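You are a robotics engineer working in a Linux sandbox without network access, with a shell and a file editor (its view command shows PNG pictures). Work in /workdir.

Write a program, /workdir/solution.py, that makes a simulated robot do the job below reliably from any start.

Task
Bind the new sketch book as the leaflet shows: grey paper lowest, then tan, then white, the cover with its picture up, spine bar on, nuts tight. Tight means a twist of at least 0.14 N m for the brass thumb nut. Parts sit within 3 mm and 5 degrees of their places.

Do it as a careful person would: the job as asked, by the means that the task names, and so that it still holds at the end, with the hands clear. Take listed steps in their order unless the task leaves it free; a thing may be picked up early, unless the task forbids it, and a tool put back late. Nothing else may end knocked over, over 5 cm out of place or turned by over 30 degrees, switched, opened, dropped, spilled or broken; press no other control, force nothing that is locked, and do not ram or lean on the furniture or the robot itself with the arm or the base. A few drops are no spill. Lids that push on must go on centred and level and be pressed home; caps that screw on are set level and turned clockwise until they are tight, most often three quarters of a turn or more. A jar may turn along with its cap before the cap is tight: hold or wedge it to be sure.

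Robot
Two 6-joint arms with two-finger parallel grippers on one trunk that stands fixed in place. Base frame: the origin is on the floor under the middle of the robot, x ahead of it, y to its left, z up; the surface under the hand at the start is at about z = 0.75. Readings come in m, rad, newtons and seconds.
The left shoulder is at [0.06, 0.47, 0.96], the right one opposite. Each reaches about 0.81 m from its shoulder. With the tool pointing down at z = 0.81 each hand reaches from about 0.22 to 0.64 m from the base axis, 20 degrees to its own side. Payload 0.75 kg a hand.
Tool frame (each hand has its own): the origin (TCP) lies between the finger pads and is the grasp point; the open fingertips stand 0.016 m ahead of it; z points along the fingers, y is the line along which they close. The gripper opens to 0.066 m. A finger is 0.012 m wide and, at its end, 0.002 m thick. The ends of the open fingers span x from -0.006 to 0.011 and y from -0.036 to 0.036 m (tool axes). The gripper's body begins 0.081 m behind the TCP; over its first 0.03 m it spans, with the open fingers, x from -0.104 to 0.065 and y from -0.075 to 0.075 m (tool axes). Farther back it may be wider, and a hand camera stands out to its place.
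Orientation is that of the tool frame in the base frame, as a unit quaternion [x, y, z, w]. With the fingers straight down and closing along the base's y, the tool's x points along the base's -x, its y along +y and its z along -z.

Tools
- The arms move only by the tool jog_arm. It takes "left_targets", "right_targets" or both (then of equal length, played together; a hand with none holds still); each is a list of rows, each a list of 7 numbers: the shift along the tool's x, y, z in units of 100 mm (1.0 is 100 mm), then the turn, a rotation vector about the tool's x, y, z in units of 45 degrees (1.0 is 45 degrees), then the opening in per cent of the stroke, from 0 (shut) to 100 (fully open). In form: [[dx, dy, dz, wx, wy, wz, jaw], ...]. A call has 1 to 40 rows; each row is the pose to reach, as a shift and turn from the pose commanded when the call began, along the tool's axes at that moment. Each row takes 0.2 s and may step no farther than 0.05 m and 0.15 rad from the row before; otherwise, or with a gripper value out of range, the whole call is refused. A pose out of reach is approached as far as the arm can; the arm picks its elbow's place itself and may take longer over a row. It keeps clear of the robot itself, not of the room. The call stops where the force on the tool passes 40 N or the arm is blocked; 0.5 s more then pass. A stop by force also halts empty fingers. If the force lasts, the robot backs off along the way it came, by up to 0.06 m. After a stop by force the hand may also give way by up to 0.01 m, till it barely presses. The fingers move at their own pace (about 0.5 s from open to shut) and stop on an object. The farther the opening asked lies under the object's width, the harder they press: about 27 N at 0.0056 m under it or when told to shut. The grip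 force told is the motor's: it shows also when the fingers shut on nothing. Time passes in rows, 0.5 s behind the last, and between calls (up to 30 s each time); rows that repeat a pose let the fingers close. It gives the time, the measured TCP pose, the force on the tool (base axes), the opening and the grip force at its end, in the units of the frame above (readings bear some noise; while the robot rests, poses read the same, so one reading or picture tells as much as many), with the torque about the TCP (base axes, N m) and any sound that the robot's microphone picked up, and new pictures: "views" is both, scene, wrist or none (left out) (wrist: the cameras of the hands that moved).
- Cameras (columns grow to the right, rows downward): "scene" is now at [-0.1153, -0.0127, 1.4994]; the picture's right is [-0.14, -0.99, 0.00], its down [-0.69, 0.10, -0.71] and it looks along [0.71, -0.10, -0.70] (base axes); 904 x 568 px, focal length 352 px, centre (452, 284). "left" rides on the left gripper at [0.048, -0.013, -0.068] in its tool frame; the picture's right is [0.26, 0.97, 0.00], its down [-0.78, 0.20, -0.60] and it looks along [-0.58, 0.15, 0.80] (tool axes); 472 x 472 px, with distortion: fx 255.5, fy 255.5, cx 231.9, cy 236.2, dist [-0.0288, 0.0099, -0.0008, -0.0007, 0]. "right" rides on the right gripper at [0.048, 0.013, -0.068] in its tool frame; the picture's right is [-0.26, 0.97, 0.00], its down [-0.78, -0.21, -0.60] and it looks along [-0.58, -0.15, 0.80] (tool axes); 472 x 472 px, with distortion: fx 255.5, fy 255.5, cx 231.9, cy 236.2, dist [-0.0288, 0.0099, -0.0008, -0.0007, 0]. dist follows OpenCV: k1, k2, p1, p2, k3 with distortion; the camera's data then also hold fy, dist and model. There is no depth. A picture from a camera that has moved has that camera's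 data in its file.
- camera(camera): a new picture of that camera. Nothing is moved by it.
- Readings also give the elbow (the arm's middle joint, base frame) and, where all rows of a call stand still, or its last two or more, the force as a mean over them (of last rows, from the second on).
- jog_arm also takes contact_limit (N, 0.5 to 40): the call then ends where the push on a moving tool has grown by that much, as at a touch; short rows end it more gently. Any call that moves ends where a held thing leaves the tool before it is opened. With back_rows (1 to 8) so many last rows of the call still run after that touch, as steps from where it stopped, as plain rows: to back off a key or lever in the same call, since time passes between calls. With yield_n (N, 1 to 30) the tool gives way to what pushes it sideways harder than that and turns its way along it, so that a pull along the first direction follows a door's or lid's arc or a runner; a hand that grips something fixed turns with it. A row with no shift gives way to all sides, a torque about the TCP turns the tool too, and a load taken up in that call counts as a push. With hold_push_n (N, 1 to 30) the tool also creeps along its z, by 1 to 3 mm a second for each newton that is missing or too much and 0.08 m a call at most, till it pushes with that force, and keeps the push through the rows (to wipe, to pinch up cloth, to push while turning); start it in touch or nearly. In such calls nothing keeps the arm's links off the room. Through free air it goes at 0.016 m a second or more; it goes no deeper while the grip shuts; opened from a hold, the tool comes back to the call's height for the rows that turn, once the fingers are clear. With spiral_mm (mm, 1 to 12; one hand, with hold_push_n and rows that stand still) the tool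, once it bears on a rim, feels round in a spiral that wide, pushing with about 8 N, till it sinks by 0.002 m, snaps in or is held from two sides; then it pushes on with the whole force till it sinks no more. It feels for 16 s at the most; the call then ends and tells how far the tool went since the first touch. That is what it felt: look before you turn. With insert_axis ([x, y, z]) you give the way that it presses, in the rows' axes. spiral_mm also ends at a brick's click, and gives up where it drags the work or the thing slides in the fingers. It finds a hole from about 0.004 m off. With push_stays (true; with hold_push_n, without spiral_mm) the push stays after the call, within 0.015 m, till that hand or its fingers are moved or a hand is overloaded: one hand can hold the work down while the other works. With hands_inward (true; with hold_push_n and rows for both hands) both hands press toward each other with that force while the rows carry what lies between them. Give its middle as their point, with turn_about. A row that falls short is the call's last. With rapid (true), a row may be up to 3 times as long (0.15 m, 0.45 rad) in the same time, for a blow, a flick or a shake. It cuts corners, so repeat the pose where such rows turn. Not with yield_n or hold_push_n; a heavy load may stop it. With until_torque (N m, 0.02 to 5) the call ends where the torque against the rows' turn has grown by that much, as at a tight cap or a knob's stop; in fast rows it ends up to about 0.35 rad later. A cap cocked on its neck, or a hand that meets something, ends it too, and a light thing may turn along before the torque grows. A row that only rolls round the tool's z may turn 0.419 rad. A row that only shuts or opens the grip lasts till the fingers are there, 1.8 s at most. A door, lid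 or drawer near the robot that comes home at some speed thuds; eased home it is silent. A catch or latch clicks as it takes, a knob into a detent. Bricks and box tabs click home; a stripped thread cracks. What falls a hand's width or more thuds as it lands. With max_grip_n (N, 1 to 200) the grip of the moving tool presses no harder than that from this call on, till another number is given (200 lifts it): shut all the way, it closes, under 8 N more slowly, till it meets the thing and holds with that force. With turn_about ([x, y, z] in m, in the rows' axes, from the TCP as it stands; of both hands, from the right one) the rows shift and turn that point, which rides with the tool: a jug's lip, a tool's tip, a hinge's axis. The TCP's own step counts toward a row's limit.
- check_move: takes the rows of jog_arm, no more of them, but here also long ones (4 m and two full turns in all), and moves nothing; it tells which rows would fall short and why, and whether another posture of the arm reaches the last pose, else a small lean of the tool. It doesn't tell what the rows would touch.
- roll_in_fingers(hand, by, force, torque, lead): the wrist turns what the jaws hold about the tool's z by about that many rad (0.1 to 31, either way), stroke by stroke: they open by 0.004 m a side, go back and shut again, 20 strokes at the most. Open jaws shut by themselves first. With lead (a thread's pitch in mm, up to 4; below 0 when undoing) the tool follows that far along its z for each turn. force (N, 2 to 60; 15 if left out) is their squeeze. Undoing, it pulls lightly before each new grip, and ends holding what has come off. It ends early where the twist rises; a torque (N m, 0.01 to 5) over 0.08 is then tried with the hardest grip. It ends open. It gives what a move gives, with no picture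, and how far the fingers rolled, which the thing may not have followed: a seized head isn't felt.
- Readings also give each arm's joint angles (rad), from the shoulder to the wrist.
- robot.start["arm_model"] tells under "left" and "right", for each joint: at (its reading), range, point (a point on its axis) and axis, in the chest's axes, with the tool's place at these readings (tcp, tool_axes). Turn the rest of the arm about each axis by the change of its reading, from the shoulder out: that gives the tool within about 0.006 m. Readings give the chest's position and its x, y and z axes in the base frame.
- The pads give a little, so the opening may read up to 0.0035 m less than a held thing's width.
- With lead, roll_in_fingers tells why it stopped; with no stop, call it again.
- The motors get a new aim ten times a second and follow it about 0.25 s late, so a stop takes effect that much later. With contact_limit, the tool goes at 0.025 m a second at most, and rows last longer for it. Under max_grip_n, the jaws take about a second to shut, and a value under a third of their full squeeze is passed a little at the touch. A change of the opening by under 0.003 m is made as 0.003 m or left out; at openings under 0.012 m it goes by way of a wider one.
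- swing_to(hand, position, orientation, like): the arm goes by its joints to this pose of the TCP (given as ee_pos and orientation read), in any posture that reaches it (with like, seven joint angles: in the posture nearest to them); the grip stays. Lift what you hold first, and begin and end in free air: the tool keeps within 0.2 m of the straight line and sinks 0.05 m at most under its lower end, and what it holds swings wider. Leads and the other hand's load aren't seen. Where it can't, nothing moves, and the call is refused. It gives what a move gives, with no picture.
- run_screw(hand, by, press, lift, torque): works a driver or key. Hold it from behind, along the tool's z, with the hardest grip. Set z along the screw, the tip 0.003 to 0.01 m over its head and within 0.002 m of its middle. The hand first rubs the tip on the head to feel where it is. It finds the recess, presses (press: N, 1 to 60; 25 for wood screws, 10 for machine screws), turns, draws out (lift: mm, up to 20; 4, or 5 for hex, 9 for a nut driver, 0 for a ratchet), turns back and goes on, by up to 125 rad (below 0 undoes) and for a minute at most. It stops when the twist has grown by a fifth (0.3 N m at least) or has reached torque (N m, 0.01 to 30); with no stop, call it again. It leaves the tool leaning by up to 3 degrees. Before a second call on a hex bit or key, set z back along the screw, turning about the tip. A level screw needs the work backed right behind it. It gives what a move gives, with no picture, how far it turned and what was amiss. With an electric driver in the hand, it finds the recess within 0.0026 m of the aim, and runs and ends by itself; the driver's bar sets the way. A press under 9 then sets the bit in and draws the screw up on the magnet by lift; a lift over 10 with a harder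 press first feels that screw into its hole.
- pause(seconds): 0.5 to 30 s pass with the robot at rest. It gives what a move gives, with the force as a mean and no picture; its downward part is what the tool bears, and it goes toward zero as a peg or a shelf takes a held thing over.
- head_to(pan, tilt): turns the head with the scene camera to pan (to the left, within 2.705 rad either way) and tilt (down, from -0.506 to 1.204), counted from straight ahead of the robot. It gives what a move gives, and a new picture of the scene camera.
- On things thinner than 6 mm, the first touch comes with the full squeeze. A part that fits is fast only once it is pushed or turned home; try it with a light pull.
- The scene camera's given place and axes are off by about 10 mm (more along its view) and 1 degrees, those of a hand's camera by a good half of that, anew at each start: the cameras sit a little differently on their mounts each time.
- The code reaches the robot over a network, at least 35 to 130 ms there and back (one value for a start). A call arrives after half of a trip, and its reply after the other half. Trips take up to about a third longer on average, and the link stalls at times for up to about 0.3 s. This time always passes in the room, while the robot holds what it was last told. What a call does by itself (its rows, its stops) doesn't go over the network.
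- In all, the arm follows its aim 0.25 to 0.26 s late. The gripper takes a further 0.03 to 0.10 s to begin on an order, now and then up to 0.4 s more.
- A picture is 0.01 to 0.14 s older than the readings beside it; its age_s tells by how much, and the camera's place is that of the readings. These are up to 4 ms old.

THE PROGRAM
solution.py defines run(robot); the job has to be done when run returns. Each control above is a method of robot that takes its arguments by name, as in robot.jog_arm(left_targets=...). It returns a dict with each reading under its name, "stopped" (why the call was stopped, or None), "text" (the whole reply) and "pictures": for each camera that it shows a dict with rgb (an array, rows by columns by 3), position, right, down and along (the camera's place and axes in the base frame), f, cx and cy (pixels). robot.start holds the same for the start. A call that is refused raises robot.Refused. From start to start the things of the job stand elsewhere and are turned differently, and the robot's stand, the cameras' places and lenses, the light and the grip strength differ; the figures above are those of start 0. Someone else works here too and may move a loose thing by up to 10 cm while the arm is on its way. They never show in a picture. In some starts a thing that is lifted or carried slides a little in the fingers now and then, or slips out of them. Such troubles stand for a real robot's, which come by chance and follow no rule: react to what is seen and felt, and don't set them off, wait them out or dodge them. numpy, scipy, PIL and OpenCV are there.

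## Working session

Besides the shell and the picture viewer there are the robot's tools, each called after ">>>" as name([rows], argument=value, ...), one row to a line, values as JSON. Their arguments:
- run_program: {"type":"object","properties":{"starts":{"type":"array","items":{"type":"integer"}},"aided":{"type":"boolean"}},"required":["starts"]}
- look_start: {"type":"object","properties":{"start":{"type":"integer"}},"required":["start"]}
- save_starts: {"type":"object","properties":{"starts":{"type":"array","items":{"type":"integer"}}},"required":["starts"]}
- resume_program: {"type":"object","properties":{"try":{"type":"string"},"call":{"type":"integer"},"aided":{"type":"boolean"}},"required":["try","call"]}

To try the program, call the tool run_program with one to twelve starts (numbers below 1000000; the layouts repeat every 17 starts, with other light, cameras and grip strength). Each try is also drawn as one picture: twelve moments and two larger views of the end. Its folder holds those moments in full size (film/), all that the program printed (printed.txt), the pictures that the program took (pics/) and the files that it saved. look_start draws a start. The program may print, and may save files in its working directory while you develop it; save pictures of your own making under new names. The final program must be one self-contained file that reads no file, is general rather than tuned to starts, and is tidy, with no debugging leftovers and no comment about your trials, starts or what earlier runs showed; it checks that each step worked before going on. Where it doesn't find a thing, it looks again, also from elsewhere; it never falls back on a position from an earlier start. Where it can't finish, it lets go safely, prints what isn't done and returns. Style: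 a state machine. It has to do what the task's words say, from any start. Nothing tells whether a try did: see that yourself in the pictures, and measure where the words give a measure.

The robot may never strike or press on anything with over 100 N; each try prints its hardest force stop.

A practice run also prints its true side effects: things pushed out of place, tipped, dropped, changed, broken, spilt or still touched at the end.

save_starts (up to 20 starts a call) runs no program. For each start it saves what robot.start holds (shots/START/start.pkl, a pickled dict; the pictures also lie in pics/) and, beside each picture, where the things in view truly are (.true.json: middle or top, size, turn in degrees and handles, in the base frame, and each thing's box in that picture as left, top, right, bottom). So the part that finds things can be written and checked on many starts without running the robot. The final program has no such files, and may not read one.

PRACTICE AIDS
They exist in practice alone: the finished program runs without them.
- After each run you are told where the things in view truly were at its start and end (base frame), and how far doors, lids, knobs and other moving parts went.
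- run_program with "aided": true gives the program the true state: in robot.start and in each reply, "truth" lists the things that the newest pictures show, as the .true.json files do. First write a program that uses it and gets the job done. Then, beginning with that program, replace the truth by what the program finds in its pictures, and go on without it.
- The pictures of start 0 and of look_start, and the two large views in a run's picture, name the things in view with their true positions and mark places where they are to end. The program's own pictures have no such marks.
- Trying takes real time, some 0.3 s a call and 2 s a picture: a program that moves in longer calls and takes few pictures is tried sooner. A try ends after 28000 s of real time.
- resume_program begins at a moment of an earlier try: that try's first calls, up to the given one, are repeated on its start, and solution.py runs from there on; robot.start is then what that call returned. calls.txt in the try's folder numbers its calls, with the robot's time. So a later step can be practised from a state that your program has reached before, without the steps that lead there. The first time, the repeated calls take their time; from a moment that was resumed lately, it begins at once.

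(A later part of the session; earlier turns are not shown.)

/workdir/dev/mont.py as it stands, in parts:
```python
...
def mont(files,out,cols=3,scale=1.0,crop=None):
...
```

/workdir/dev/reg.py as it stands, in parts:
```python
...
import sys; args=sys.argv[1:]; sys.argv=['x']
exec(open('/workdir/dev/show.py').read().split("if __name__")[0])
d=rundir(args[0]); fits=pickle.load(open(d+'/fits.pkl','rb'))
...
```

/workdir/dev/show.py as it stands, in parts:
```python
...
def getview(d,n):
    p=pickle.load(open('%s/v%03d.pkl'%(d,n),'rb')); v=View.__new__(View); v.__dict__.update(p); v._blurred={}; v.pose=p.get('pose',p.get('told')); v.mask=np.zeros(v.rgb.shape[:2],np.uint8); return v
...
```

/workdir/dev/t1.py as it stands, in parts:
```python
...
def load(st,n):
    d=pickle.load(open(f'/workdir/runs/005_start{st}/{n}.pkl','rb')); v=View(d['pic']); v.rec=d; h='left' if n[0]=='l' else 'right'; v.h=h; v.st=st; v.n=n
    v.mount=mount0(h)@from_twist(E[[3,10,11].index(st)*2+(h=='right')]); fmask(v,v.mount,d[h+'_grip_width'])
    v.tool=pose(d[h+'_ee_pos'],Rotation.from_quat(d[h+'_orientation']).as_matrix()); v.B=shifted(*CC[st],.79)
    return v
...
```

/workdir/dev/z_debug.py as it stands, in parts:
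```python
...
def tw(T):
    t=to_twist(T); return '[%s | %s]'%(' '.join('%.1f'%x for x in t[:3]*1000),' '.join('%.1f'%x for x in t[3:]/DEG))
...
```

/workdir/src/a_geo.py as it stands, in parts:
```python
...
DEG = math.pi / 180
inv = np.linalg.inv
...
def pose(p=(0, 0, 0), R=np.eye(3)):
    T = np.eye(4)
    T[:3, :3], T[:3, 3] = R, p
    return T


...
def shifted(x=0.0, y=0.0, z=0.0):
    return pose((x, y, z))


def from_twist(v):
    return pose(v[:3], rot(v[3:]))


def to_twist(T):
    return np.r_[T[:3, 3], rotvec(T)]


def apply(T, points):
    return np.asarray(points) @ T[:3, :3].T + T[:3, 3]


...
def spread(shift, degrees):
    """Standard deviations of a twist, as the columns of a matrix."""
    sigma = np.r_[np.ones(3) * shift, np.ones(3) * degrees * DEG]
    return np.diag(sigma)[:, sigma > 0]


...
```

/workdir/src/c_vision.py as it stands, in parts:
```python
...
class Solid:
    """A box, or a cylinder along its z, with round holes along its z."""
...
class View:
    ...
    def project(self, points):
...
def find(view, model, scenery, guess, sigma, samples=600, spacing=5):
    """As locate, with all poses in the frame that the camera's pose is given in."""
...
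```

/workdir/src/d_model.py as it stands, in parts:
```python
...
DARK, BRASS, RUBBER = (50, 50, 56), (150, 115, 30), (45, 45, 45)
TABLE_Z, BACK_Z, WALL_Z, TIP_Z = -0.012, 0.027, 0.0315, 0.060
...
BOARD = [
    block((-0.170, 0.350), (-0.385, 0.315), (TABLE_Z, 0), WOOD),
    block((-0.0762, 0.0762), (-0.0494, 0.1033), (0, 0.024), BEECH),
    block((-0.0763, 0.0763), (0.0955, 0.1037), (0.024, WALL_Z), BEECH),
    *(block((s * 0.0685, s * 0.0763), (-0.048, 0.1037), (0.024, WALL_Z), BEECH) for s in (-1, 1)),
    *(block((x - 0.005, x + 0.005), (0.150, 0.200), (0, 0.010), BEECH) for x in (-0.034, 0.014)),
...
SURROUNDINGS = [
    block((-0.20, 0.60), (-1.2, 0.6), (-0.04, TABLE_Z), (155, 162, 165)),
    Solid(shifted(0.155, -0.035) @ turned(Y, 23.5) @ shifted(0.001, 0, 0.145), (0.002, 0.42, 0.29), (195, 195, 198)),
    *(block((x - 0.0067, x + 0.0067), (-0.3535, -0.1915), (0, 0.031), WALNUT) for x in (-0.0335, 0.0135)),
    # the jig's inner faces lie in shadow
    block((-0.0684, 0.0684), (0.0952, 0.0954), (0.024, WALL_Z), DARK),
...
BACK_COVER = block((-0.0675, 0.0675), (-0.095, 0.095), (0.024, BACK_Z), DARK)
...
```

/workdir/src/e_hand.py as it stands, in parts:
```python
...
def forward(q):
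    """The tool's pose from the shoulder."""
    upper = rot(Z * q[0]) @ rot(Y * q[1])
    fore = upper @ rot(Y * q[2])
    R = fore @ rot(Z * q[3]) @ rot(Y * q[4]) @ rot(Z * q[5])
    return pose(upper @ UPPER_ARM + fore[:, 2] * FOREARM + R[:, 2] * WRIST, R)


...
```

```bash
cd /workdir; cat src/g_job.py dev/z_debug.py dev/x2.py dev/e6.py
```

```text
# ------------------------------------------------------------------ the job

TABLE_HEIGHT = 0.75
WATCH = shifted(0.005, 0.085, 0.14) @ turned(Z, -90) @ turned(Y, -15) @ DOWN
WRIST_UP = np.array([0.8, 0, 2.5, 1.0, -0.6, -0.6])     # the right arm's posture with a plate
WRIST_DOWN = np.array([0, 0, 1.5, 0, 1.5, 0])
THREAD_TILT = 9


def level(T, z=None):
    """A pose without its lean."""
    return shifted(T[0, 3], T[1, 3], T[2, 3] if z is None else z) @ turned(Z, heading(T))


def lean(T):
    return math.acos(np.clip(T[2, 2], -1, 1)) / DEG


class Job:
    """The state machine. Each state is a method that returns the next one."""

    def __init__(self, robot):
        self.link = Link(robot)
        self.left, self.right = Hand(self.link, "left"), Hand(self.link, "right")
        self.book = np.eye(4)      # the back cover's pose
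        self.rack = {}             # plates that stand in the rack: name -> pose
        self.stack = [BACK_COVER]  # the book's parts so far, lowest first, in the book's frame
        self.held = None           # the tool's pose in the frame of what it holds

    # ---- what is where

    @property
    def part(self):
        return PARTS[len(self.stack) - 1]

    @property
    def stack_z(self):
        return BACK_Z + sum(part.size[2] for part in PARTS[:len(self.stack) - 1])

    def tips(self):
        return posts(max(self.stack_z, TIP_Z - 0.012), TIP_Z - 0.0005)

    def rack_solids(self, but=None):
        return [part.solid.at(self.rack[part.name]) for part in PLATES if part.name in self.rack and part is not but]

    def loose(self, but=None):
        return placed(self.book, self.stack + posts(BACK_Z, TIP_Z - 0.001)) + self.rack_solids(but)

    def scenery(self, but=None):
        return BOARD + SURROUNDINGS + self.loose(but)

    def bearings(self, hand, samples=600, extra=(), landmarks=()):
        """A picture from the hand, which also corrects the hand's idea of where it is."""
        view = hand.look()
        view.placed = hand.learn_place(view, BOARD + placed(self.book, self.stack[-1:] + self.tips()) + list(landmarks),
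                                       SURROUNDINGS + self.loose() + list(extra), samples)
        return view

    def find_book(self, view, extra=()):
        """Measures the book's pose by its top and its posts."""
        others = BOARD + SURROUNDINGS + self.rack_solids() + placed(self.book, self.stack[:-1]) + list(extra)
        fit = find(view, self.stack[-1:] + self.tips(), others, self.book,
                   adjoint(shifted(0, POST_Y)) @ spread([0.001, 0.002, 0], [0, 0, 0.5]))
        if fit.share < 0.4:
            raise Trouble("the book isn't seen on the jig")
        self.book = fit.place
        say('book', tw(self.book))

    def find_posts(self, view, extra=()):
        others = BOARD + SURROUNDINGS + placed(self.book, self.stack) + list(extra)
        fit = find(view, self.tips(), others, self.book,
                   adjoint(shifted(0, POST_Y)) @ spread([0.0007, 0.001, 0], [0, 0, 0.4]), 300, 3)
        if fit.share > 0.4:
            self.book = fit.place
        say('posts', tw(self.book), fit.share)

    # ---- states

    def survey(self):
        for hand, side in ((self.left, 1), (self.right, -1)):
            up = hand.tool
            up[2, 3] = max(up[2, 3], 1.06)
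            hand.move(up, shifted(0.32, 0.58 * side, 1.06) @ DOWN, opening=STROKE)
        self.link.call("head_to", pan=0.0, tilt=0.9)
        view = self.link.view("scene")
        guess = shifted(0.475, 0, TABLE_HEIGHT - TABLE_Z)
        seen = find(view, BOARD + [BACK_COVER], placed(guess, SURROUNDINGS), guess,
                    spread([0.05, 0.07, 0.01], [1, 1, 4]), 8000, 3).place
        p = view.pose[:3, 3] + rot(np.cross(seen[:3, 2], Z)) @ (seen[:3, 3] - view.pose[:3, 3])
        board = level(pose(p, seen[:3, :3]), TABLE_HEIGHT - TABLE_Z)
        self.rack = {part.name: part.in_rack(y) for part, y in zip((WHITE, GREY, COVER, TAN), SLOTS_Y)}
        for hand in (self.left, self.right):
            hand.board = board
            hand.learn_seat(hand.look(), [block((-2, 2), (-2, 2), (-0.1, TABLE_Z), (150, 150, 150))])
        for hand, T in ((self.right, shifted(-0.14, -0.14, 0.28) @ turned(Y, -15)),
                        (self.right, shifted(-0.12, -0.12, 0.28) @ turned(Z, 50) @ turned(Y, -10)),
                        (self.right, shifted(-0.14, -0.27, 0.28)),
                        (self.left, shifted(-0.13, 0.20, 0.22)),
                        (self.left, shifted(0, 0.22, 0.22)),
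                        (self.left, shifted(-0.02, 0.11, 0.15) @ turned(Z, -40))):
            hand.move(hand.within_reach(T @ DOWN))
            self.bearings(hand, 4000)
        self.left.move(WATCH)
        self.left.settle(WATCH, 0.003)
        self.bearings(self.left)
        return self.take_plate

    def take_plate(self):
        hand, part = self.right, self.part
        width, length, thickness = part.size
        way = rot(Z * -65 * DEG) @ Y
        hold = pose((0.020 - width / 2, 0.032 - part.hole_y - length / 2, thickness / 2), np.c_[np.cross(Z, way), Z, way])
        before = self.rack[part.name] @ hold @ shifted(z=-0.06)
        hand.jaw = 45
        hand.drive([hand.solve(shifted(z=0.10) @ before, WRIST_UP)])
        hand.move(before)
        hand.settle(before, 0.003)
        view = self.bearings(hand, 2000, landmarks=self.rack_solids())
        fit = find(view, [part.solid], self.scenery(but=part), self.rack[part.name],
                   spread([0.002, 0.002, 0.003], [1, 0.7, 0.7]))
        if fit.share < 0.4:
            raise Trouble(f"the {part.name} isn't seen in the rack")
        grasp = fit.place @ hold
        hand.move(grasp, step=0.015)
        hand.settle(grasp, 0.002)
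        hand.grip(0)
        say('width', hand.width, self.link.now['right_finger_force'])
        if not thickness - 0.003 < hand.width < thickness + 0.002:
            raise Trouble(f"the {part.name} isn't between the fingers")
        self.held = inv(fit.place) @ hand.tool
        del self.rack[part.name]
        hand.move(shifted(z=0.04) @ grasp, step=0.01)
        hand.move(shifted(z=0.215) @ grasp, step=0.025)
        return self.carry_plate

    def watch_plate(self, wide=False):
        """The held plate's pose as the left hand's camera sees it."""
        hand, solid = self.right, self.part.solid
        guess, fingers = hand.tool @ inv(self.held), placed(hand.tool, Finger.pair(hand.width))
        view = self.bearings(self.left, 0, fingers + [solid.at(guess)])
        searches = [(spread(0.002, 1), 600), (adjoint(pose(self.held[:3, 3])) @ spread([0.012, 0.012, 0.003], [2.5, 2.5, 8]), 12000)]
        for sigma, samples in searches[wide:]:
            fit = find(view, [solid], self.scenery() + fingers, guess, sigma, samples)
            if fit.share > 0.6:
                self.held = inv(fit.place) @ hand.tool
                if wide: say('in hand', tw(inv(guess) @ fit.place), (self.held[:3, 3] * 1000).round(1))
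                return fit.place
            wide = True
        raise Trouble(f"the {self.part.name} isn't seen in the hand")

    def carry_plate(self):
        self.find_book(self.bearings(self.left))
        self.right.move(shifted(-0.01, -0.12, 0.23) @ turned(X, -70) @ self.held,
                        shifted(0, 0, 0.11) @ turned(X, -40) @ self.held, step=0.025)
        self.watch_plate(wide=True)
        self.right.move(shifted(0, 0.05, 0.085) @ turned(X, -15) @ self.held, step=0.015)
        return self.thread_plate

    def thread_plate(self):
        hand = self.right

        def over_posts(z):
            return self.book @ shifted(0, POST_Y, TIP_Z + z) @ turned(X, -THREAD_TILT)

        aim = 0.005
        for _ in range(20):
            T = self.watch_plate()
            holes = apply(inv(self.book) @ T, [[x, 0, 0] for x in POST_X]) - [[x, POST_Y, TIP_Z] for x in POST_X]
            miss, high = norm(holes[:, :2], axis=1).max(), holes[:, 2].max()
            say('holes', (holes * 1000).round(1).tolist(), 'tilt', round(lean(T), 1), 'aim', round(aim * 1000, 1))
            if high < -0.005:
                return self.release_plate
            if miss < 0.0015 or high < -0.002:
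                aim = max(high - 0.005, -0.009)
            else:
                aim = 0.004 if miss > 0.003 else min(max(high, 0.001), 0.003)
            hand.move(over_posts(aim) @ self.held, step=0.01)
        raise Trouble(f"the {self.part.name} doesn't go onto the posts")

    def release_plate(self):
        hand, part = self.right, self.part
        hand.grip(np.clip(2 * (hand.tool[2, 3] - self.stack_z - 0.02), 0.02, STROKE), rows=4)
        self.left.look().rgb
        out = shifted(x=-0.055, z=0.003) @ hand.tool
        hand.move(out, step=0.008)
        hand.move(shifted(-0.01, 0, 0.05) @ out, shifted(-0.01, 0, 0.22) @ out @ turned(Z, -45))
        seat = self.book @ shifted(0, POST_Y, self.stack_z)
        view = self.bearings(self.left, 0, [part.solid.at(seat)])
        self.find_posts(view, [part.solid.at(seat)])
        seat = self.book @ shifted(0, POST_Y, self.stack_z)
        fit = find(view, [part.solid], self.scenery(), seat, spread([0.001, 0.002, 0.004], [2, 2, 1]))
        say('seated', tw(inv(seat) @ fit.place))
        fit = find(view, [part.solid], self.scenery(), seat, spread([0.0007, 0.0007, 0], [0, 0, 0.7]), 0)
        say('seated', tw(inv(seat) @ fit.place))
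        self.stack.append(part.solid.at(inv(self.book) @ fit.place))
        self.held = None
        return self.take_plate if self.part is not BAR else None


import pickle,time,os
np.set_printoptions(precision=4,suppress=True,linewidth=170)
def tw(T):
    t=to_twist(T); return '[%s | %s]'%(' '.join('%.1f'%x for x in t[:3]*1000),' '.join('%.1f'%x for x in t[3:]/DEG))
DBG=dict(n=0,fits=[],link=None,moves=[])
_view=Link.view
def view_(self,camera):
    v=_view(self,camera); DBG['n']+=1; v.n=DBG['n']; v.cam=camera; DBG['link']=self
    pickle.dump(dict(rgb=v.rgb,focal=v.focal,centre=v.centre,dist=v.dist,pose=v.pose),open('v%03d.pkl'%v.n,'wb')); return v
Link.view=view_
_call=Link.call
def call_(self,name,**kw):
    DBG['calls']=DBG.get('calls',0)+1
    r=_call(self,name,**kw)
    if r.get('stopped'): say('   STOPPED',name,r['stopped'])
    if name in('roll_in_fingers',) or 'hold_push_n' in kw or 'until_torque' in kw: say('   TEXT',' | '.join(l for l in r['text'].split('\n') if not l.startswith(('left_','right_','chest','head','time')))[:600])
    if 'sound' in r['text'] or 'heard' in r['text']: say('   SOUND',[l for l in r['text'].split('\n') if 'sound' in l or 'heard' in l])
    return r
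Link.call=call_
_locate=locate
def plain(s): return (s.corners,) if isinstance(s,Finger) else (s.place,s.size,s.colour,s.round,s.holes)
def locate(view,model,others,guess,sigma,*a,**k):
    fit=_locate(view,model,others,guess,sigma,*a,**k)
    n=getattr(view,'n',0)
    if not hasattr(view,'saved'):
        view.saved=True; pickle.dump(dict(rgb=view.rgb,focal=view.focal,centre=view.centre,dist=view.dist,pose=view.pose),open('v%03d.pkl'%n,'wb'))
    DBG['fits'].append(dict(n=n,model=[plain(s) for s in model],others=[plain(s) for s in others],guess=guess,sigma=sigma,pose=view.pose,place=fit.place.copy(),share=fit.share,mask=np.packbits(view.mask),a=a,k=k))
    if True: (print if DBG.get('verbose',False) else DBG.setdefault('log',[]).append)('    fit %d v%d %s %d solids share %.2f n %d cost %.1f moved %s'%(len(DBG['fits'])-1,n,getattr(view,'cam','')[:1],len(model),fit.share,fit.count,fit.cost,tw(inv(guess)@fit.place)))
    return fit
_play=Hand.play
def play_(self,commands,**o):
    q0,c0=self.angles,self.command.copy(); r=_play(self,commands,**o)
    DBG['moves'].append(dict(side=self.side,q0=q0,c0=c0,q=self.angles,c=self.command.copy(),n=len(commands),t=self.link.now['time_s'],w=self.width)); return r
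Hand.play=play_
def dump():
    open('log.txt','w').write('\n'.join(DBG.get('log',[]))+'\n')
    pickle.dump(DBG['fits'],open('fits.pkl','wb')); pickle.dump(DBG['moves'],open('moves.pkl','wb'))
def say(*a): DBG.setdefault('log',[]).append(' '.join(map(str,('[%d %.0fs]'%(DBG.get('calls',0),DBG['link'].now['time_s'] if DBG['link'] else 0),*a))))
def state_of(job):
    return dict(book=job.book,rack=job.rack,stack=[plain(p) for p in job.stack],held=job.held,hands={h.side:{k:v for k,v in h.__dict__.items() if k!='link'} for h in(job.left,job.right)},extra={k:v for k,v in job.__dict__.items() if k not in('link','left','right','book','rack','stack','held')})
def restore(job,s):
    job.book,job.rack,job.held=s['book'],s['rack'],s['held']; job.stack=[Solid(*t) for t in s['stack']]
    job.__dict__.update(s['extra'])
    for h in(job.left,job.right): h.__dict__.update(s['hands'][h.side])
def save_state(job,name):
    pickle.dump((state_of(job),name),open('state%03d.pkl'%DBG.get('calls',0),'wb'))
def run(robot):
    job=Job(robot); DBG['link']=job.link; state=job.survey
    try:
        while state:
            say('==',state.__name__); save_state(job,state.__name__); state=state()
        save_state(job,'end')
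    except Trouble as t: print('TROUBLE',t); say('TROUBLE',t)
    finally: dump()
def run(robot):
    job=Job(robot); DBG['link']=job.link; log=[]; nuts={}; truth={}
    call=Link.call
    def c2(self,name,**kw):
        r=call(self,name,**kw)
        for x in r.get('truth') or []:
            if 'nut' in x['name']: nuts[tuple(np.round(x['centre'],2))]=x
            truth[x['name']]=x
        return r
    Link.call=c2
    try:
        job.survey(); h=job.left
        c=np.array(truth['back cover with posts']['centre']); c[2]=0.762
        for x in list(nuts.values()):
            p=np.array(x['centre'])-c
            sh=h.root(h.errors)[:3,3]; hd=math.atan2(p[1]-sh[1],p[0]-sh[0])/DEG
            for z,turn in ((0.10,0),(0.05,0),(0.05,-50)):
                h.move(h.within_reach(shifted(p[0],p[1],p[2]+z)@turned(Z,hd+turn)@DOWN))
                v=job.bearings(h); log.append(dict(n=v.n,p=p,tilt=x['tilt'],yaw=x['yaw'],pose=v.pose,placed=v.placed,z=z))
            h.move(h.within_reach(shifted(p[0],p[1],0.13)@turned(Z,hd)@DOWN))
        h.move(shifted(-0.06,0.15,0.13)@turned(Z,-45)@DOWN); sweep=[]
        for a in (0,-40,-40,-40,40,40,40,40,40):
            h.play([h.command+np.r_[0,0,0,0,0,a*DEG]]); v=job.bearings(h); sweep.append((v.n,v.placed,v.pose,h.angles,h.mount))
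        pickle.dump((log,sweep,truth,c),open('nuts.pkl','wb'))
    except Trouble as t: print('TROUBLE',t)
    finally: dump()
```

```bash
cd /workdir; cat dev/show.py dev/lib.py dev/draw.py dev/mk.sh dev/embed.py; python - <<'E'
import pickle,numpy as np
np.set_printoptions(precision=3,suppress=True,linewidth=170)
for s in (0,2,4,6,9,14):
    log,sweep,truth,c=pickle.load(open(f'runs/016_start{s}/nuts.pkl','rb'))
    print(s,c)
    for l in log: print('  ',l['n'],l['p'],l['tilt'],l['yaw'],l['placed'],l['z'])
print(truth)
E
```

```text
# show.py run cols scale fit-numbers (a-b ranges) ; vN shows the raw view
exec(open('/workdir/dev/lib.py').read())
def unplain(t): return Finger(t[0]) if len(t)==1 else Solid(*t)
def getview(d,n):
    p=pickle.load(open('%s/v%03d.pkl'%(d,n),'rb')); v=View.__new__(View); v.__dict__.update(p); v._blurred={}; v.pose=p.get('pose',p.get('told')); v.mask=np.zeros(v.rgb.shape[:2],np.uint8); return v
def getfit(d,fits,k):
    f=fits[k]; v=getview(d,f['n']); v.mask=np.unpackbits(f['mask'])[:v.mask.size].reshape(v.mask.shape)
    v.pose=f.get('pose',v.pose)
    return v,[unplain(t) for t in f['model']],[unplain(t) for t in f['others']],f
def rundir(s): return sorted(glob.glob('/workdir/runs/%s*'%s))[0] if not os.path.isdir('/workdir/runs/'+s) else '/workdir/runs/'+s
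if __name__=='__main__':
    d=rundir(sys.argv[1]); fits=pickle.load(open(d+'/fits.pkl','rb')); ims=[]; s=float(sys.argv[3]); crop=None
    for a in sys.argv[4:]:
        if a[0]=='c': crop=[int(int(x)*s) for x in a[1:].split(',')]; continue
        raw=a[0]=='v'; a=a.lstrip('v'); lo,hi=(a.split('-')*2)[:2]
        for k in range(int(lo),int(hi)+1):
            if raw: im=drawv(getview(d,k),[],s); lab='v%d'%k
            else: v,m,o,f=getfit(d,fits,k); im=drawv(v,overlay(v,f['place'],m,o),s); lab='%d v%d %.2f'%(k,f['n'],f['share'])
            if crop: im=im[crop[1]:crop[3],crop[0]:crop[2]].copy()
            cv2.putText(im,lab,(3,14),0,0.5,(255,0,255),1); ims.append(im)
    mont(ims,'/workdir/v/a.png',int(sys.argv[2]))
import sys,pickle,json,time,glob,os
sys.path.insert(0,'/workdir/dev')
from mont import mont
for f_ in sorted(glob.glob('/workdir/src/[a-y]_*.py')): exec(compile(open(f_).read(),f_,'exec'))
exec(open('/workdir/dev/draw.py').read())
np.set_printoptions(precision=4,suppress=True,linewidth=170)
def drawv(v,sets,s=1.5,g=0.8,label=''):
    im=cv2.resize((255*(v.rgb[:,:,::-1]/255.)**g).astype(np.uint8),None,fx=s,fy=s,interpolation=cv2.INTER_CUBIC)
    for uv,col in sets:
        for p in uv:
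            if np.all(np.abs(p)<5000): cv2.circle(im,(int((p[0]+.5)*s*16-8),int((p[1]+.5)*s*16-8)),12,col,-1,cv2.LINE_AA,4)
    cv2.putText(im,label,(3,14),0,0.5,(255,0,255),1)
    return im
def overlay(v,T,model,others=(),spacing=5):
    e=Edges(v,T,model,others,spacing)
    if len(e.points)==0: return []
    f,st=e.measure(T,2); ok=(np.abs(e.misfit(T,f))<.9)&(st>5); uv=v.project(apply(T,e.points))
    return [(uv[ok],(0,255,0)),(uv[~ok],(0,0,255))]
def tw(T):
    t=to_twist(T); return '[%s mm %s deg]'%(' '.join('%.1f'%x for x in t[:3]*1000),' '.join('%.1f'%x for x in t[3:]/DEG))
#!/bin/bash
cd /workdir; cat src/[a-y]_*.py "$@" > solution.py; python dev/lint.py; python -c "exec(open('solution.py').read())"
# embed.py RUN CALL -> dev/st.py
import sys,glob,base64,zlib
d=sorted(glob.glob('/workdir/runs/%s*'%sys.argv[1]))[0]; n=int(sys.argv[2])
open('/workdir/dev/st.py','w').write("import base64,zlib\nSTATE,STATE_NAME=pickle.loads(zlib.decompress(base64.b64decode(%r)))\nDBG['calls']=%d\n"%(base64.b64encode(zlib.compress(open(d+'/state%03d.pkl'%n,'rb').read())).decode(),n))
0 [ 0.475 -0.045  0.762]
   11 [0.068 0.271 0.007] 0 48.0 True 0.1
   12 [0.068 0.271 0.007] 0 48.0 True 0.05
   13 [0.068 0.271 0.007] 0 48.0 True 0.05
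   14 [0.027 0.121 0.007] 0 -131.0 True 0.1
   15 [0.027 0.121 0.007] 0 -131.0 True 0.05
   16 [0.027 0.121 0.007] 0 -131.0 True 0.05
   17 [-0.158  0.314  0.007] 0 124.0 True 0.1
   18 [-0.158  0.314  0.007] 0 124.0 True 0.05
   19 [-0.158  0.314  0.007] 0 124.0 True 0.05
2 [0.525 0.005 0.762]
   11 [ 0.035  0.347 -0.006] 180 87.0 True 0.1
   12 [ 0.035  0.347 -0.006] 180 87.0 True 0.05
   13 [ 0.035  0.347 -0.006] 180 87.0 True 0.05
   14 [0.139 0.222 0.007] 0 48.0 True 0.1
   15 [0.139 0.222 0.007] 0 48.0 True 0.05
   16 [0.139 0.222 0.007] 0 48.0 False 0.05
   17 [-0.117  0.147  0.007] 0 110.0 True 0.1
   18 [-0.117  0.147  0.007] 0 110.0 True 0.05
   19 [-0.117  0.147  0.007] 0 110.0 True 0.05
4 [0.475 0.005 0.762]
   11 [-0.179  0.122 -0.003] 40 -132.0 True 0.1
   12 [-0.179  0.122 -0.003] 40 -132.0 True 0.05
   13 [-0.179  0.122 -0.003] 40 -132.0 True 0.05
   14 [ 0.077  0.376 -0.006] 0 -78.0 False 0.1
   15 [ 0.077  0.376 -0.006] 0 -78.0 True 0.05
   16 [ 0.077  0.376 -0.006] 0 -78.0 True 0.05
   17 [-0.016  0.347 -0.006] 180 2.0 True 0.1
   18 [-0.016  0.347 -0.006] 180 2.0 False 0.05
   19 [-0.016  0.347 -0.006] 180 2.0 True 0.05
6 [ 0.425 -0.095  0.762]
   11 [-0.126  0.12   0.007] 0 -146.0 True 0.1
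   12 [-0.126  0.12   0.007] 0 -146.0 True 0.05
   13 [-0.126  0.12   0.007] 0 -146.0 True 0.05
   14 [-0.052  0.218  0.007] 0 121.0 True 0.1
   15 [-0.052  0.218  0.007] 0 121.0 True 0.05
   16 [-0.052  0.218  0.007] 0 121.0 True 0.05
   17 [-0.003  0.388 -0.006] 0 125.0 True 0.1
   18 [-0.003  0.388 -0.006] 0 125.0 True 0.05
   19 [-0.003  0.388 -0.006] 0 125.0 True 0.05
9 [ 0.425 -0.045  0.762]
   11 [0.094 0.303 0.007] 0 148.0 True 0.1
   12 [0.094 0.303 0.007] 0 148.0 True 0.05
   13 [0.094 0.303 0.007] 0 148.0 True 0.05
   14 [0.104 0.076 0.007] 0 -48.0 True 0.1
   15 [0.104 0.076 0.007] 0 -48.0 True 0.05
   16 [0.104 0.076 0.007] 0 -48.0 True 0.05
   17 [-0.09   0.103  0.007] 0 4.0 True 0.1
   18 [-0.09   0.103  0.007] 0 4.0 True 0.05
   19 [-0.09   0.103  0.007] 0 4.0 True 0.05
14 [0.475 0.055 0.762]
   11 [-0.184  0.249 -0.002] 85 79.0 True 0.1
   12 [-0.184  0.249 -0.002] 85 79.0 True 0.05
   13 [-0.184  0.249 -0.002] 85 79.0 True 0.05
   14 [0.101 0.103 0.007] 0 20.0 True 0.1
   15 [0.101 0.103 0.007] 0 20.0 True 0.05
   16 [0.101 0.103 0.007] 0 20.0 True 0.05
   17 [0.157 0.248 0.007] 0 -171.0 True 0.1
   18 [0.157 0.248 0.007] 0 -171.0 True 0.05
   19 [0.157 0.248 0.007] 0 -171.0 True 0.05
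{'back cover with posts': {'name': 'back cover with posts', 'centre': [0.475, 0.055, 0.804], 'size': [0.19, 0.135, 0.036], 'yaw': -90.0, 'tilt': 0, 'foot_top_z': [0.786, 0.822]}, 'grey paper block': {'name': 'grey paper block', 'centre': [0.465, -0.195, 0.86], 'size': [0.186, 0.131, 0.005], 'yaw': -149.0, 'tilt': 90, 'foot_top_z': [0.767, 0.953]}, 'tan paper block': {'name': 'tan paper block', 'centre': [0.465, -0.285, 0.86], 'size': [0.186, 0.131, 0.005], 'yaw': -149.0, 'tilt': 90, 'foot_top_z': [0.767, 0.953]}, 'white paper block': {'name': 'white paper block', 'centre': [0.465, -0.15, 0.86], 'size': [0.186, 0.131, 0.005], 'yaw': -149.0, 'tilt': 90, 'foot_top_z': [0.767, 0.953]}, 'front cover with daisies': {'name': 'front cover with daisies', 'centre': [0.465, -0.238, 0.863], 'size': [0.19, 0.135, 0.003], 'yaw': 90.0, 'tilt': 91, 'foot_top_z': [0.767, 0.958]}, 'spine bar': {'name': 'spine bar', 'centre': [0.465, 0.23, 0.776], 'size': [0.024, 0.135, 0.008], 'yaw': -90.0, 'tilt': 0, 'foot_top_z': [0.772, 0.78]}, 'brass thumb nut': {'name': 'brass thumb nut', 'centre': [0.632, 0.303, 0.769], 'size': [0.021, 0.021, 0.012], 'yaw': -171.0, 'tilt': 0, 'foot_top_z': [0.762, 0.775]}, 'daisy card set': {'name': 'daisy card set', 'centre': [0.59, -0.657, 0.759], 'size': [0.078, 0.055, 0.018], 'yaw': -93.0, 'tilt': 0, 'foot_top_z': [0.75, 0.768]}, 'binding drawing board': {'name': 'binding drawing board', 'centre': [0.565, 0.02, 0.773], 'size': [0.7, 0.52, 0.046], 'yaw': -90.0, 'tilt': 0, 'foot_top_z': [0.75, 0.795]}, 'leaflet': {'name': 'leaflet', 'centre': [0.722, 0.02, 0.895], 'size': [0.42, 0.193, 0.265], 'yaw': -90.0, 'tilt': 0, 'foot_top_z': [0.762, 1.028]}}
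```

View /workdir/start0/pics/000_scene.png

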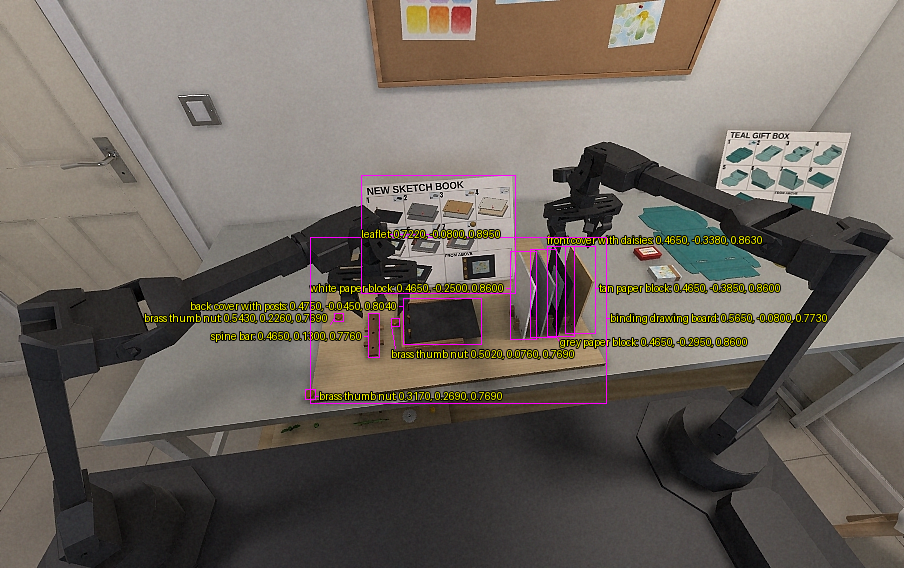

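```bash
cd /workdir; python dev/show.py 016_start4 4 0.85 v7-19; cp v/a.png v/b.png; python dev/show.py 016_start14 4 0.85 v7-18
```

```text
(no output)
```

View /workdir/v/b.png

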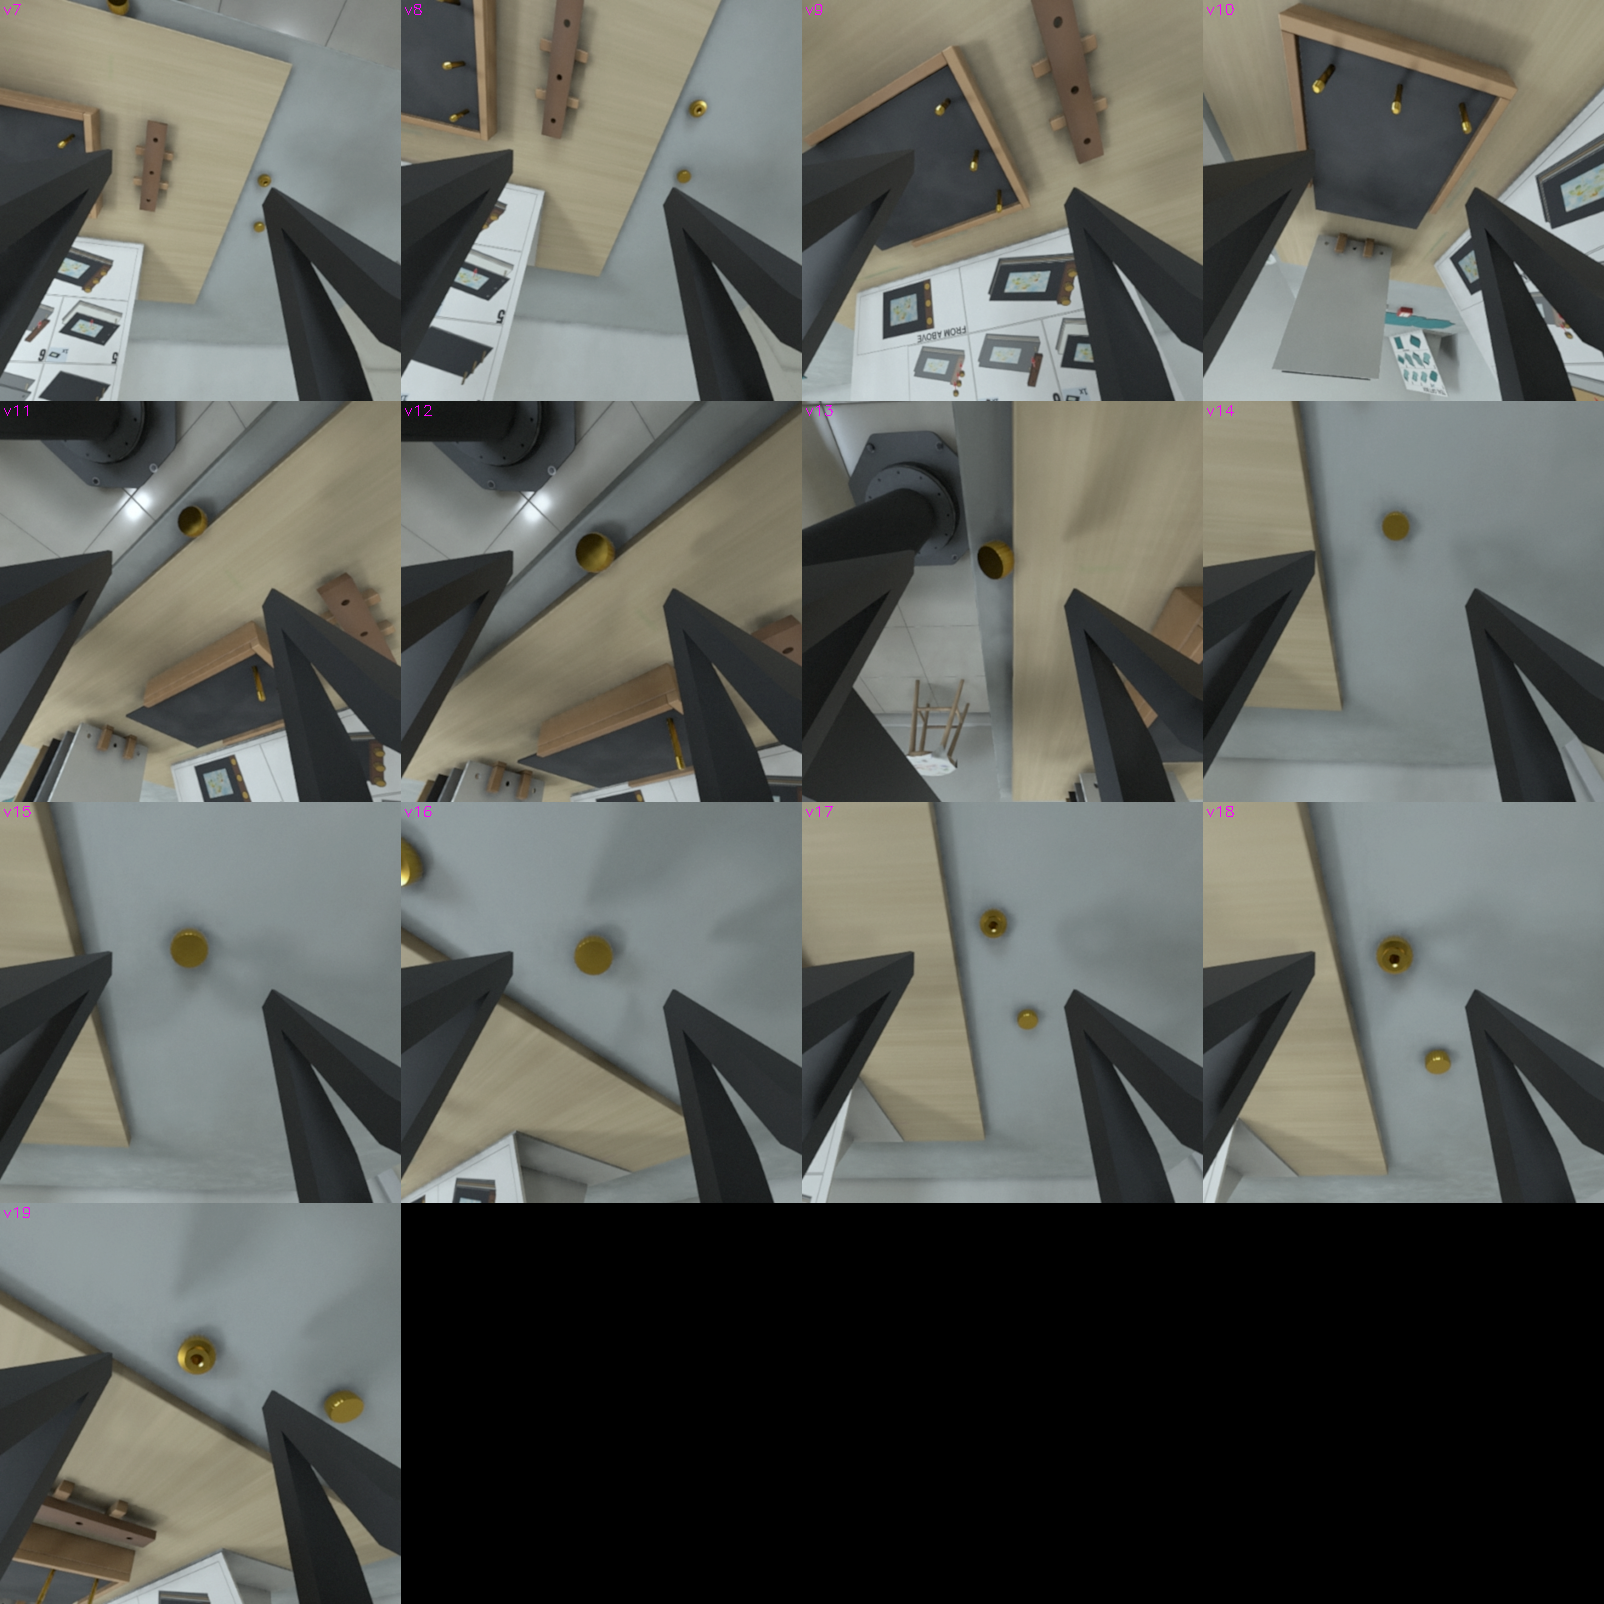

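```bash
cd /workdir; cat > dev/n1.py <<'E'
exec(open('/workdir/dev/show.py').read().split("if __name__")[0])
ims=[]
for s in (4,14,2,0,6,9):
    d=f'runs/016_start{s}'; log,sweep,truth,c=pickle.load(open(d+'/nuts.pkl','rb'))
    for l in log:
        if l['z']>0.06: continue
        v=getview(d,l['n']); P=l['pose']; u=v.project(apply(inv(P),l['p'])); 
        x,y=np.rint(u).astype(int); r=40
        im=np.pad(v.rgb,((r,r),(r,r),(0,0)))[y:y+2*r,x:x+2*r,::-1]
        im=cv2.resize((255*(im/255.)**0.7).astype(np.uint8),None,fx=3.3,fy=3.3,interpolation=cv2.INTER_CUBIC)
        cv2.putText(im,'s%d v%d t%d'%(s,l['n'],l['tilt']),(3,14),0,0.5,(255,0,255),1); cv2.drawMarker(im,(132,132),(0,0,255),0,6); ims.append(im)
mont(ims,'v/a.png',6)
E
python dev/n1.py
```

```text
(no output)
```

View /workdir/v/a.png

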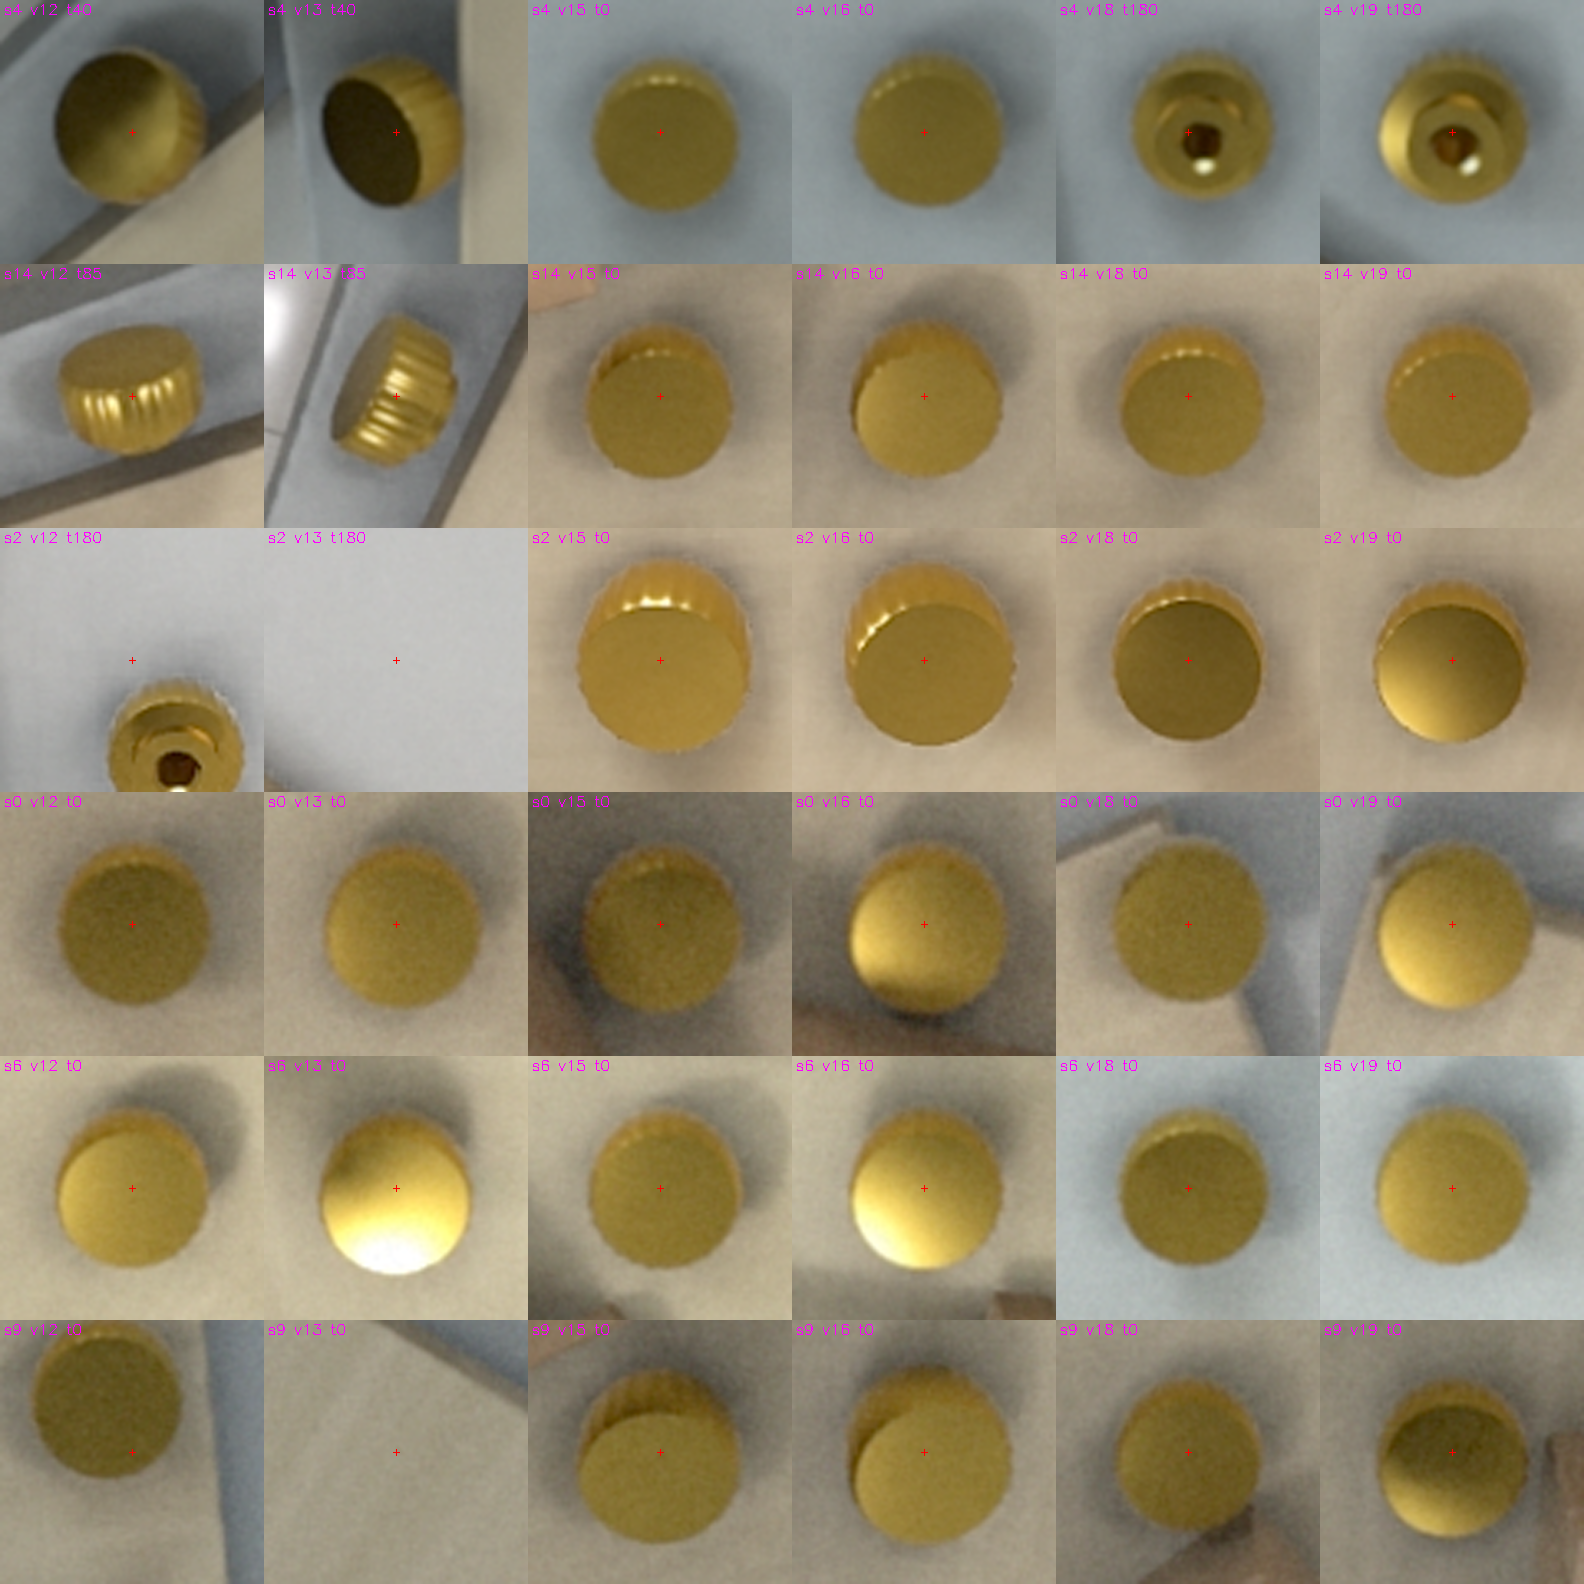

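```bash
cd /workdir; cat > dev/n2.py <<'E'
exec(open('/workdir/dev/show.py').read().split("if __name__")[0])
for s in (4,14,2,0,6,9):
    d=f'runs/016_start{s}'; log,sweep,truth,c=pickle.load(open(d+'/nuts.pkl','rb'))
    mount=sweep[-1][4]
    T=[x[2]@inv(mount) for x in sweep if x[1]]; q=np.array([x[3] for x in sweep if x[1]])
    # T_i = A @ forward(q_i) @ B ; solve for B's x,y shift and tilt
    from scipy.optimize import least_squares
    A0=T[0]@inv(forward(q[0]))
    def res(p):
        B=from_twist(np.r_[p[6],p[7],0,p[8],p[9],0]); out=[]
        for Ti,qi in zip(T,q):
            M=T[0]@from_twist(p[:6])@inv(forward(q[0]))@forward(qi)@B
            t=to_twist(inv(M)@Ti); out+=list(t*np.r_[1,1,1,.1,.1,.02])
        return np.array(out)*1000
    r=least_squares(res,np.zeros(10),loss='soft_l1',f_scale=0.3)
    B=from_twist(np.r_[r.x[6:8],0,r.x[8:10],0])
    print(s,len(T),'axis in my tool frame at z=.01',apply(inv(B),[0,0,0.01])*1000,'tilt',r.x[8:]/DEG,'rms',res(r.x).std().round(2),'seat',tw(inv(pose((0.0476,-0.0127,-0.068),mount[:3,:3]))@mount), np.ptp(q,axis=0)/DEG)
E
python dev/n2.py
```

```text
4 9 axis in my tool frame at z=.01 [ 0.0781  0.0239 10.    ] tilt [0.0104 0.006 ] rms 0.2 seat [3.1 -4.8 4.9 mm -0.0 -0.0 -0.0 deg] [  0.2865   0.6875   0.8021   0.4011   0.4584 199.7331]
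14 9 axis in my tool frame at z=.01 [ 0.1071 -0.0475 10.    ] tilt [0.0082 0.0183] rms 0.17 seat [-1.7 -3.3 2.1 mm 0.0 -0.0 -0.0 deg] [  0.1146   0.4011   0.1146   0.2865   0.2292 199.1028]
2 9 axis in my tool frame at z=.01 [ 0.0612 -0.0154 10.    ] tilt [ 0.0125 -0.0021] rms 0.17 seat [2.0 1.5 7.8 mm -0.0 0.0 -0.0 deg] [  0.1146   0.573    0.8594   0.0573   0.6875 199.1601]
0 9 axis in my tool frame at z=.01 [ 0.143   0.0736 10.    ] tilt [0.0188 0.0026] rms 0.19 seat [-1.9 2.0 11.0 mm -0.0 0.0 0.0 deg] [  0.2292   0.9167   1.7189   0.0573   0.9167 199.1028]
6 9 axis in my tool frame at z=.01 [ 0.0644 -0.0246 10.    ] tilt [0.02   0.0212] rms 0.17 seat [-1.8 -2.9 8.4 mm 0.0 -0.0 0.0 deg] [  0.2292   0.2292   0.1719   0.1146   0.5157 199.3893]
9 9 axis in my tool frame at z=.01 [0.1331 0.0454 9.9999] tilt [ 0.016  -0.0209] rms 0.2 seat [-4.3 -3.4 4.8 mm 0.0 0.0 0.0 deg] [  0.2292   0.6875   0.573    0.2292   0.5157 198.8737]
```

```bash
cd /workdir; cat > dev/n3.py <<'E'
exec(open('/workdir/dev/show.py').read().split("if __name__")[0])
def nutmodel(R=0.0103,H=0.0085,r=0.0065):
    return [Solid(shifted(z=0.012-H/2),(2*R,2*R,H),BRASS,True), Solid(shifted(z=(0.012-H)/2),(2*r,2*r,0.012-H),BRASS,True,((0,0,0.0028),))]
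data=[]
for s in (4,14,2,0,6,9):
    d=f'runs/016_start{s}'; log,sweep,truth,c=pickle.load(open(d+'/nuts.pkl','rb'))
    for l in log:
        v=getview(d,l['n']); v.pose=l['pose']; l['v']=v; l['s']=s; data.append(l)
scen=BOARD+SURROUNDINGS+[BACK_COVER]
if __name__=='__main__':
  for R,H in ((0.0100,0.008),(0.0103,0.007),(0.0103,0.008),(0.0103,0.009),(0.0106,0.008)):
    out=[]
    for l in data:
        if l['tilt']!=0 or l['z']>0.06 or (l['s'],l['n'])in((9,12),(9,13)): continue
        g=shifted(l['p'][0],l['p'][1],0 if l['p'][2]>0 else TABLE_Z)
        f=find(l['v'],nutmodel(R,H),scen,g,spread([0.003,0.003,0.005],0),300,3)
        out.append(np.r_[to_twist(inv(g)@f.place)[:3]*1000,f.share])
    out=np.array(out); print(R,H,out.mean(0),out.std(0))
E
python dev/n3.py
```

```text
0.01 0.008 [ 0.6969 -0.5233 -2.6125  0.8423] [0.5043 0.5615 0.9106 0.0515]
0.0103 0.007 [ 0.9317 -0.7605 -3.9691  0.919 ] [0.632  0.7756 1.0265 0.0547]
0.0103 0.008 [ 0.7464 -0.7158 -3.5499  0.9018] [0.7921 0.9624 1.4465 0.1029]
0.0103 0.009 [ 0.5425 -0.4967 -3.0041  0.8108] [0.5839 0.7986 1.377  0.1407]
0.0106 0.008 [ 1.239  -1.1319 -5.4863  0.9494] [0.7389 1.0607 1.5566 0.0871]
```

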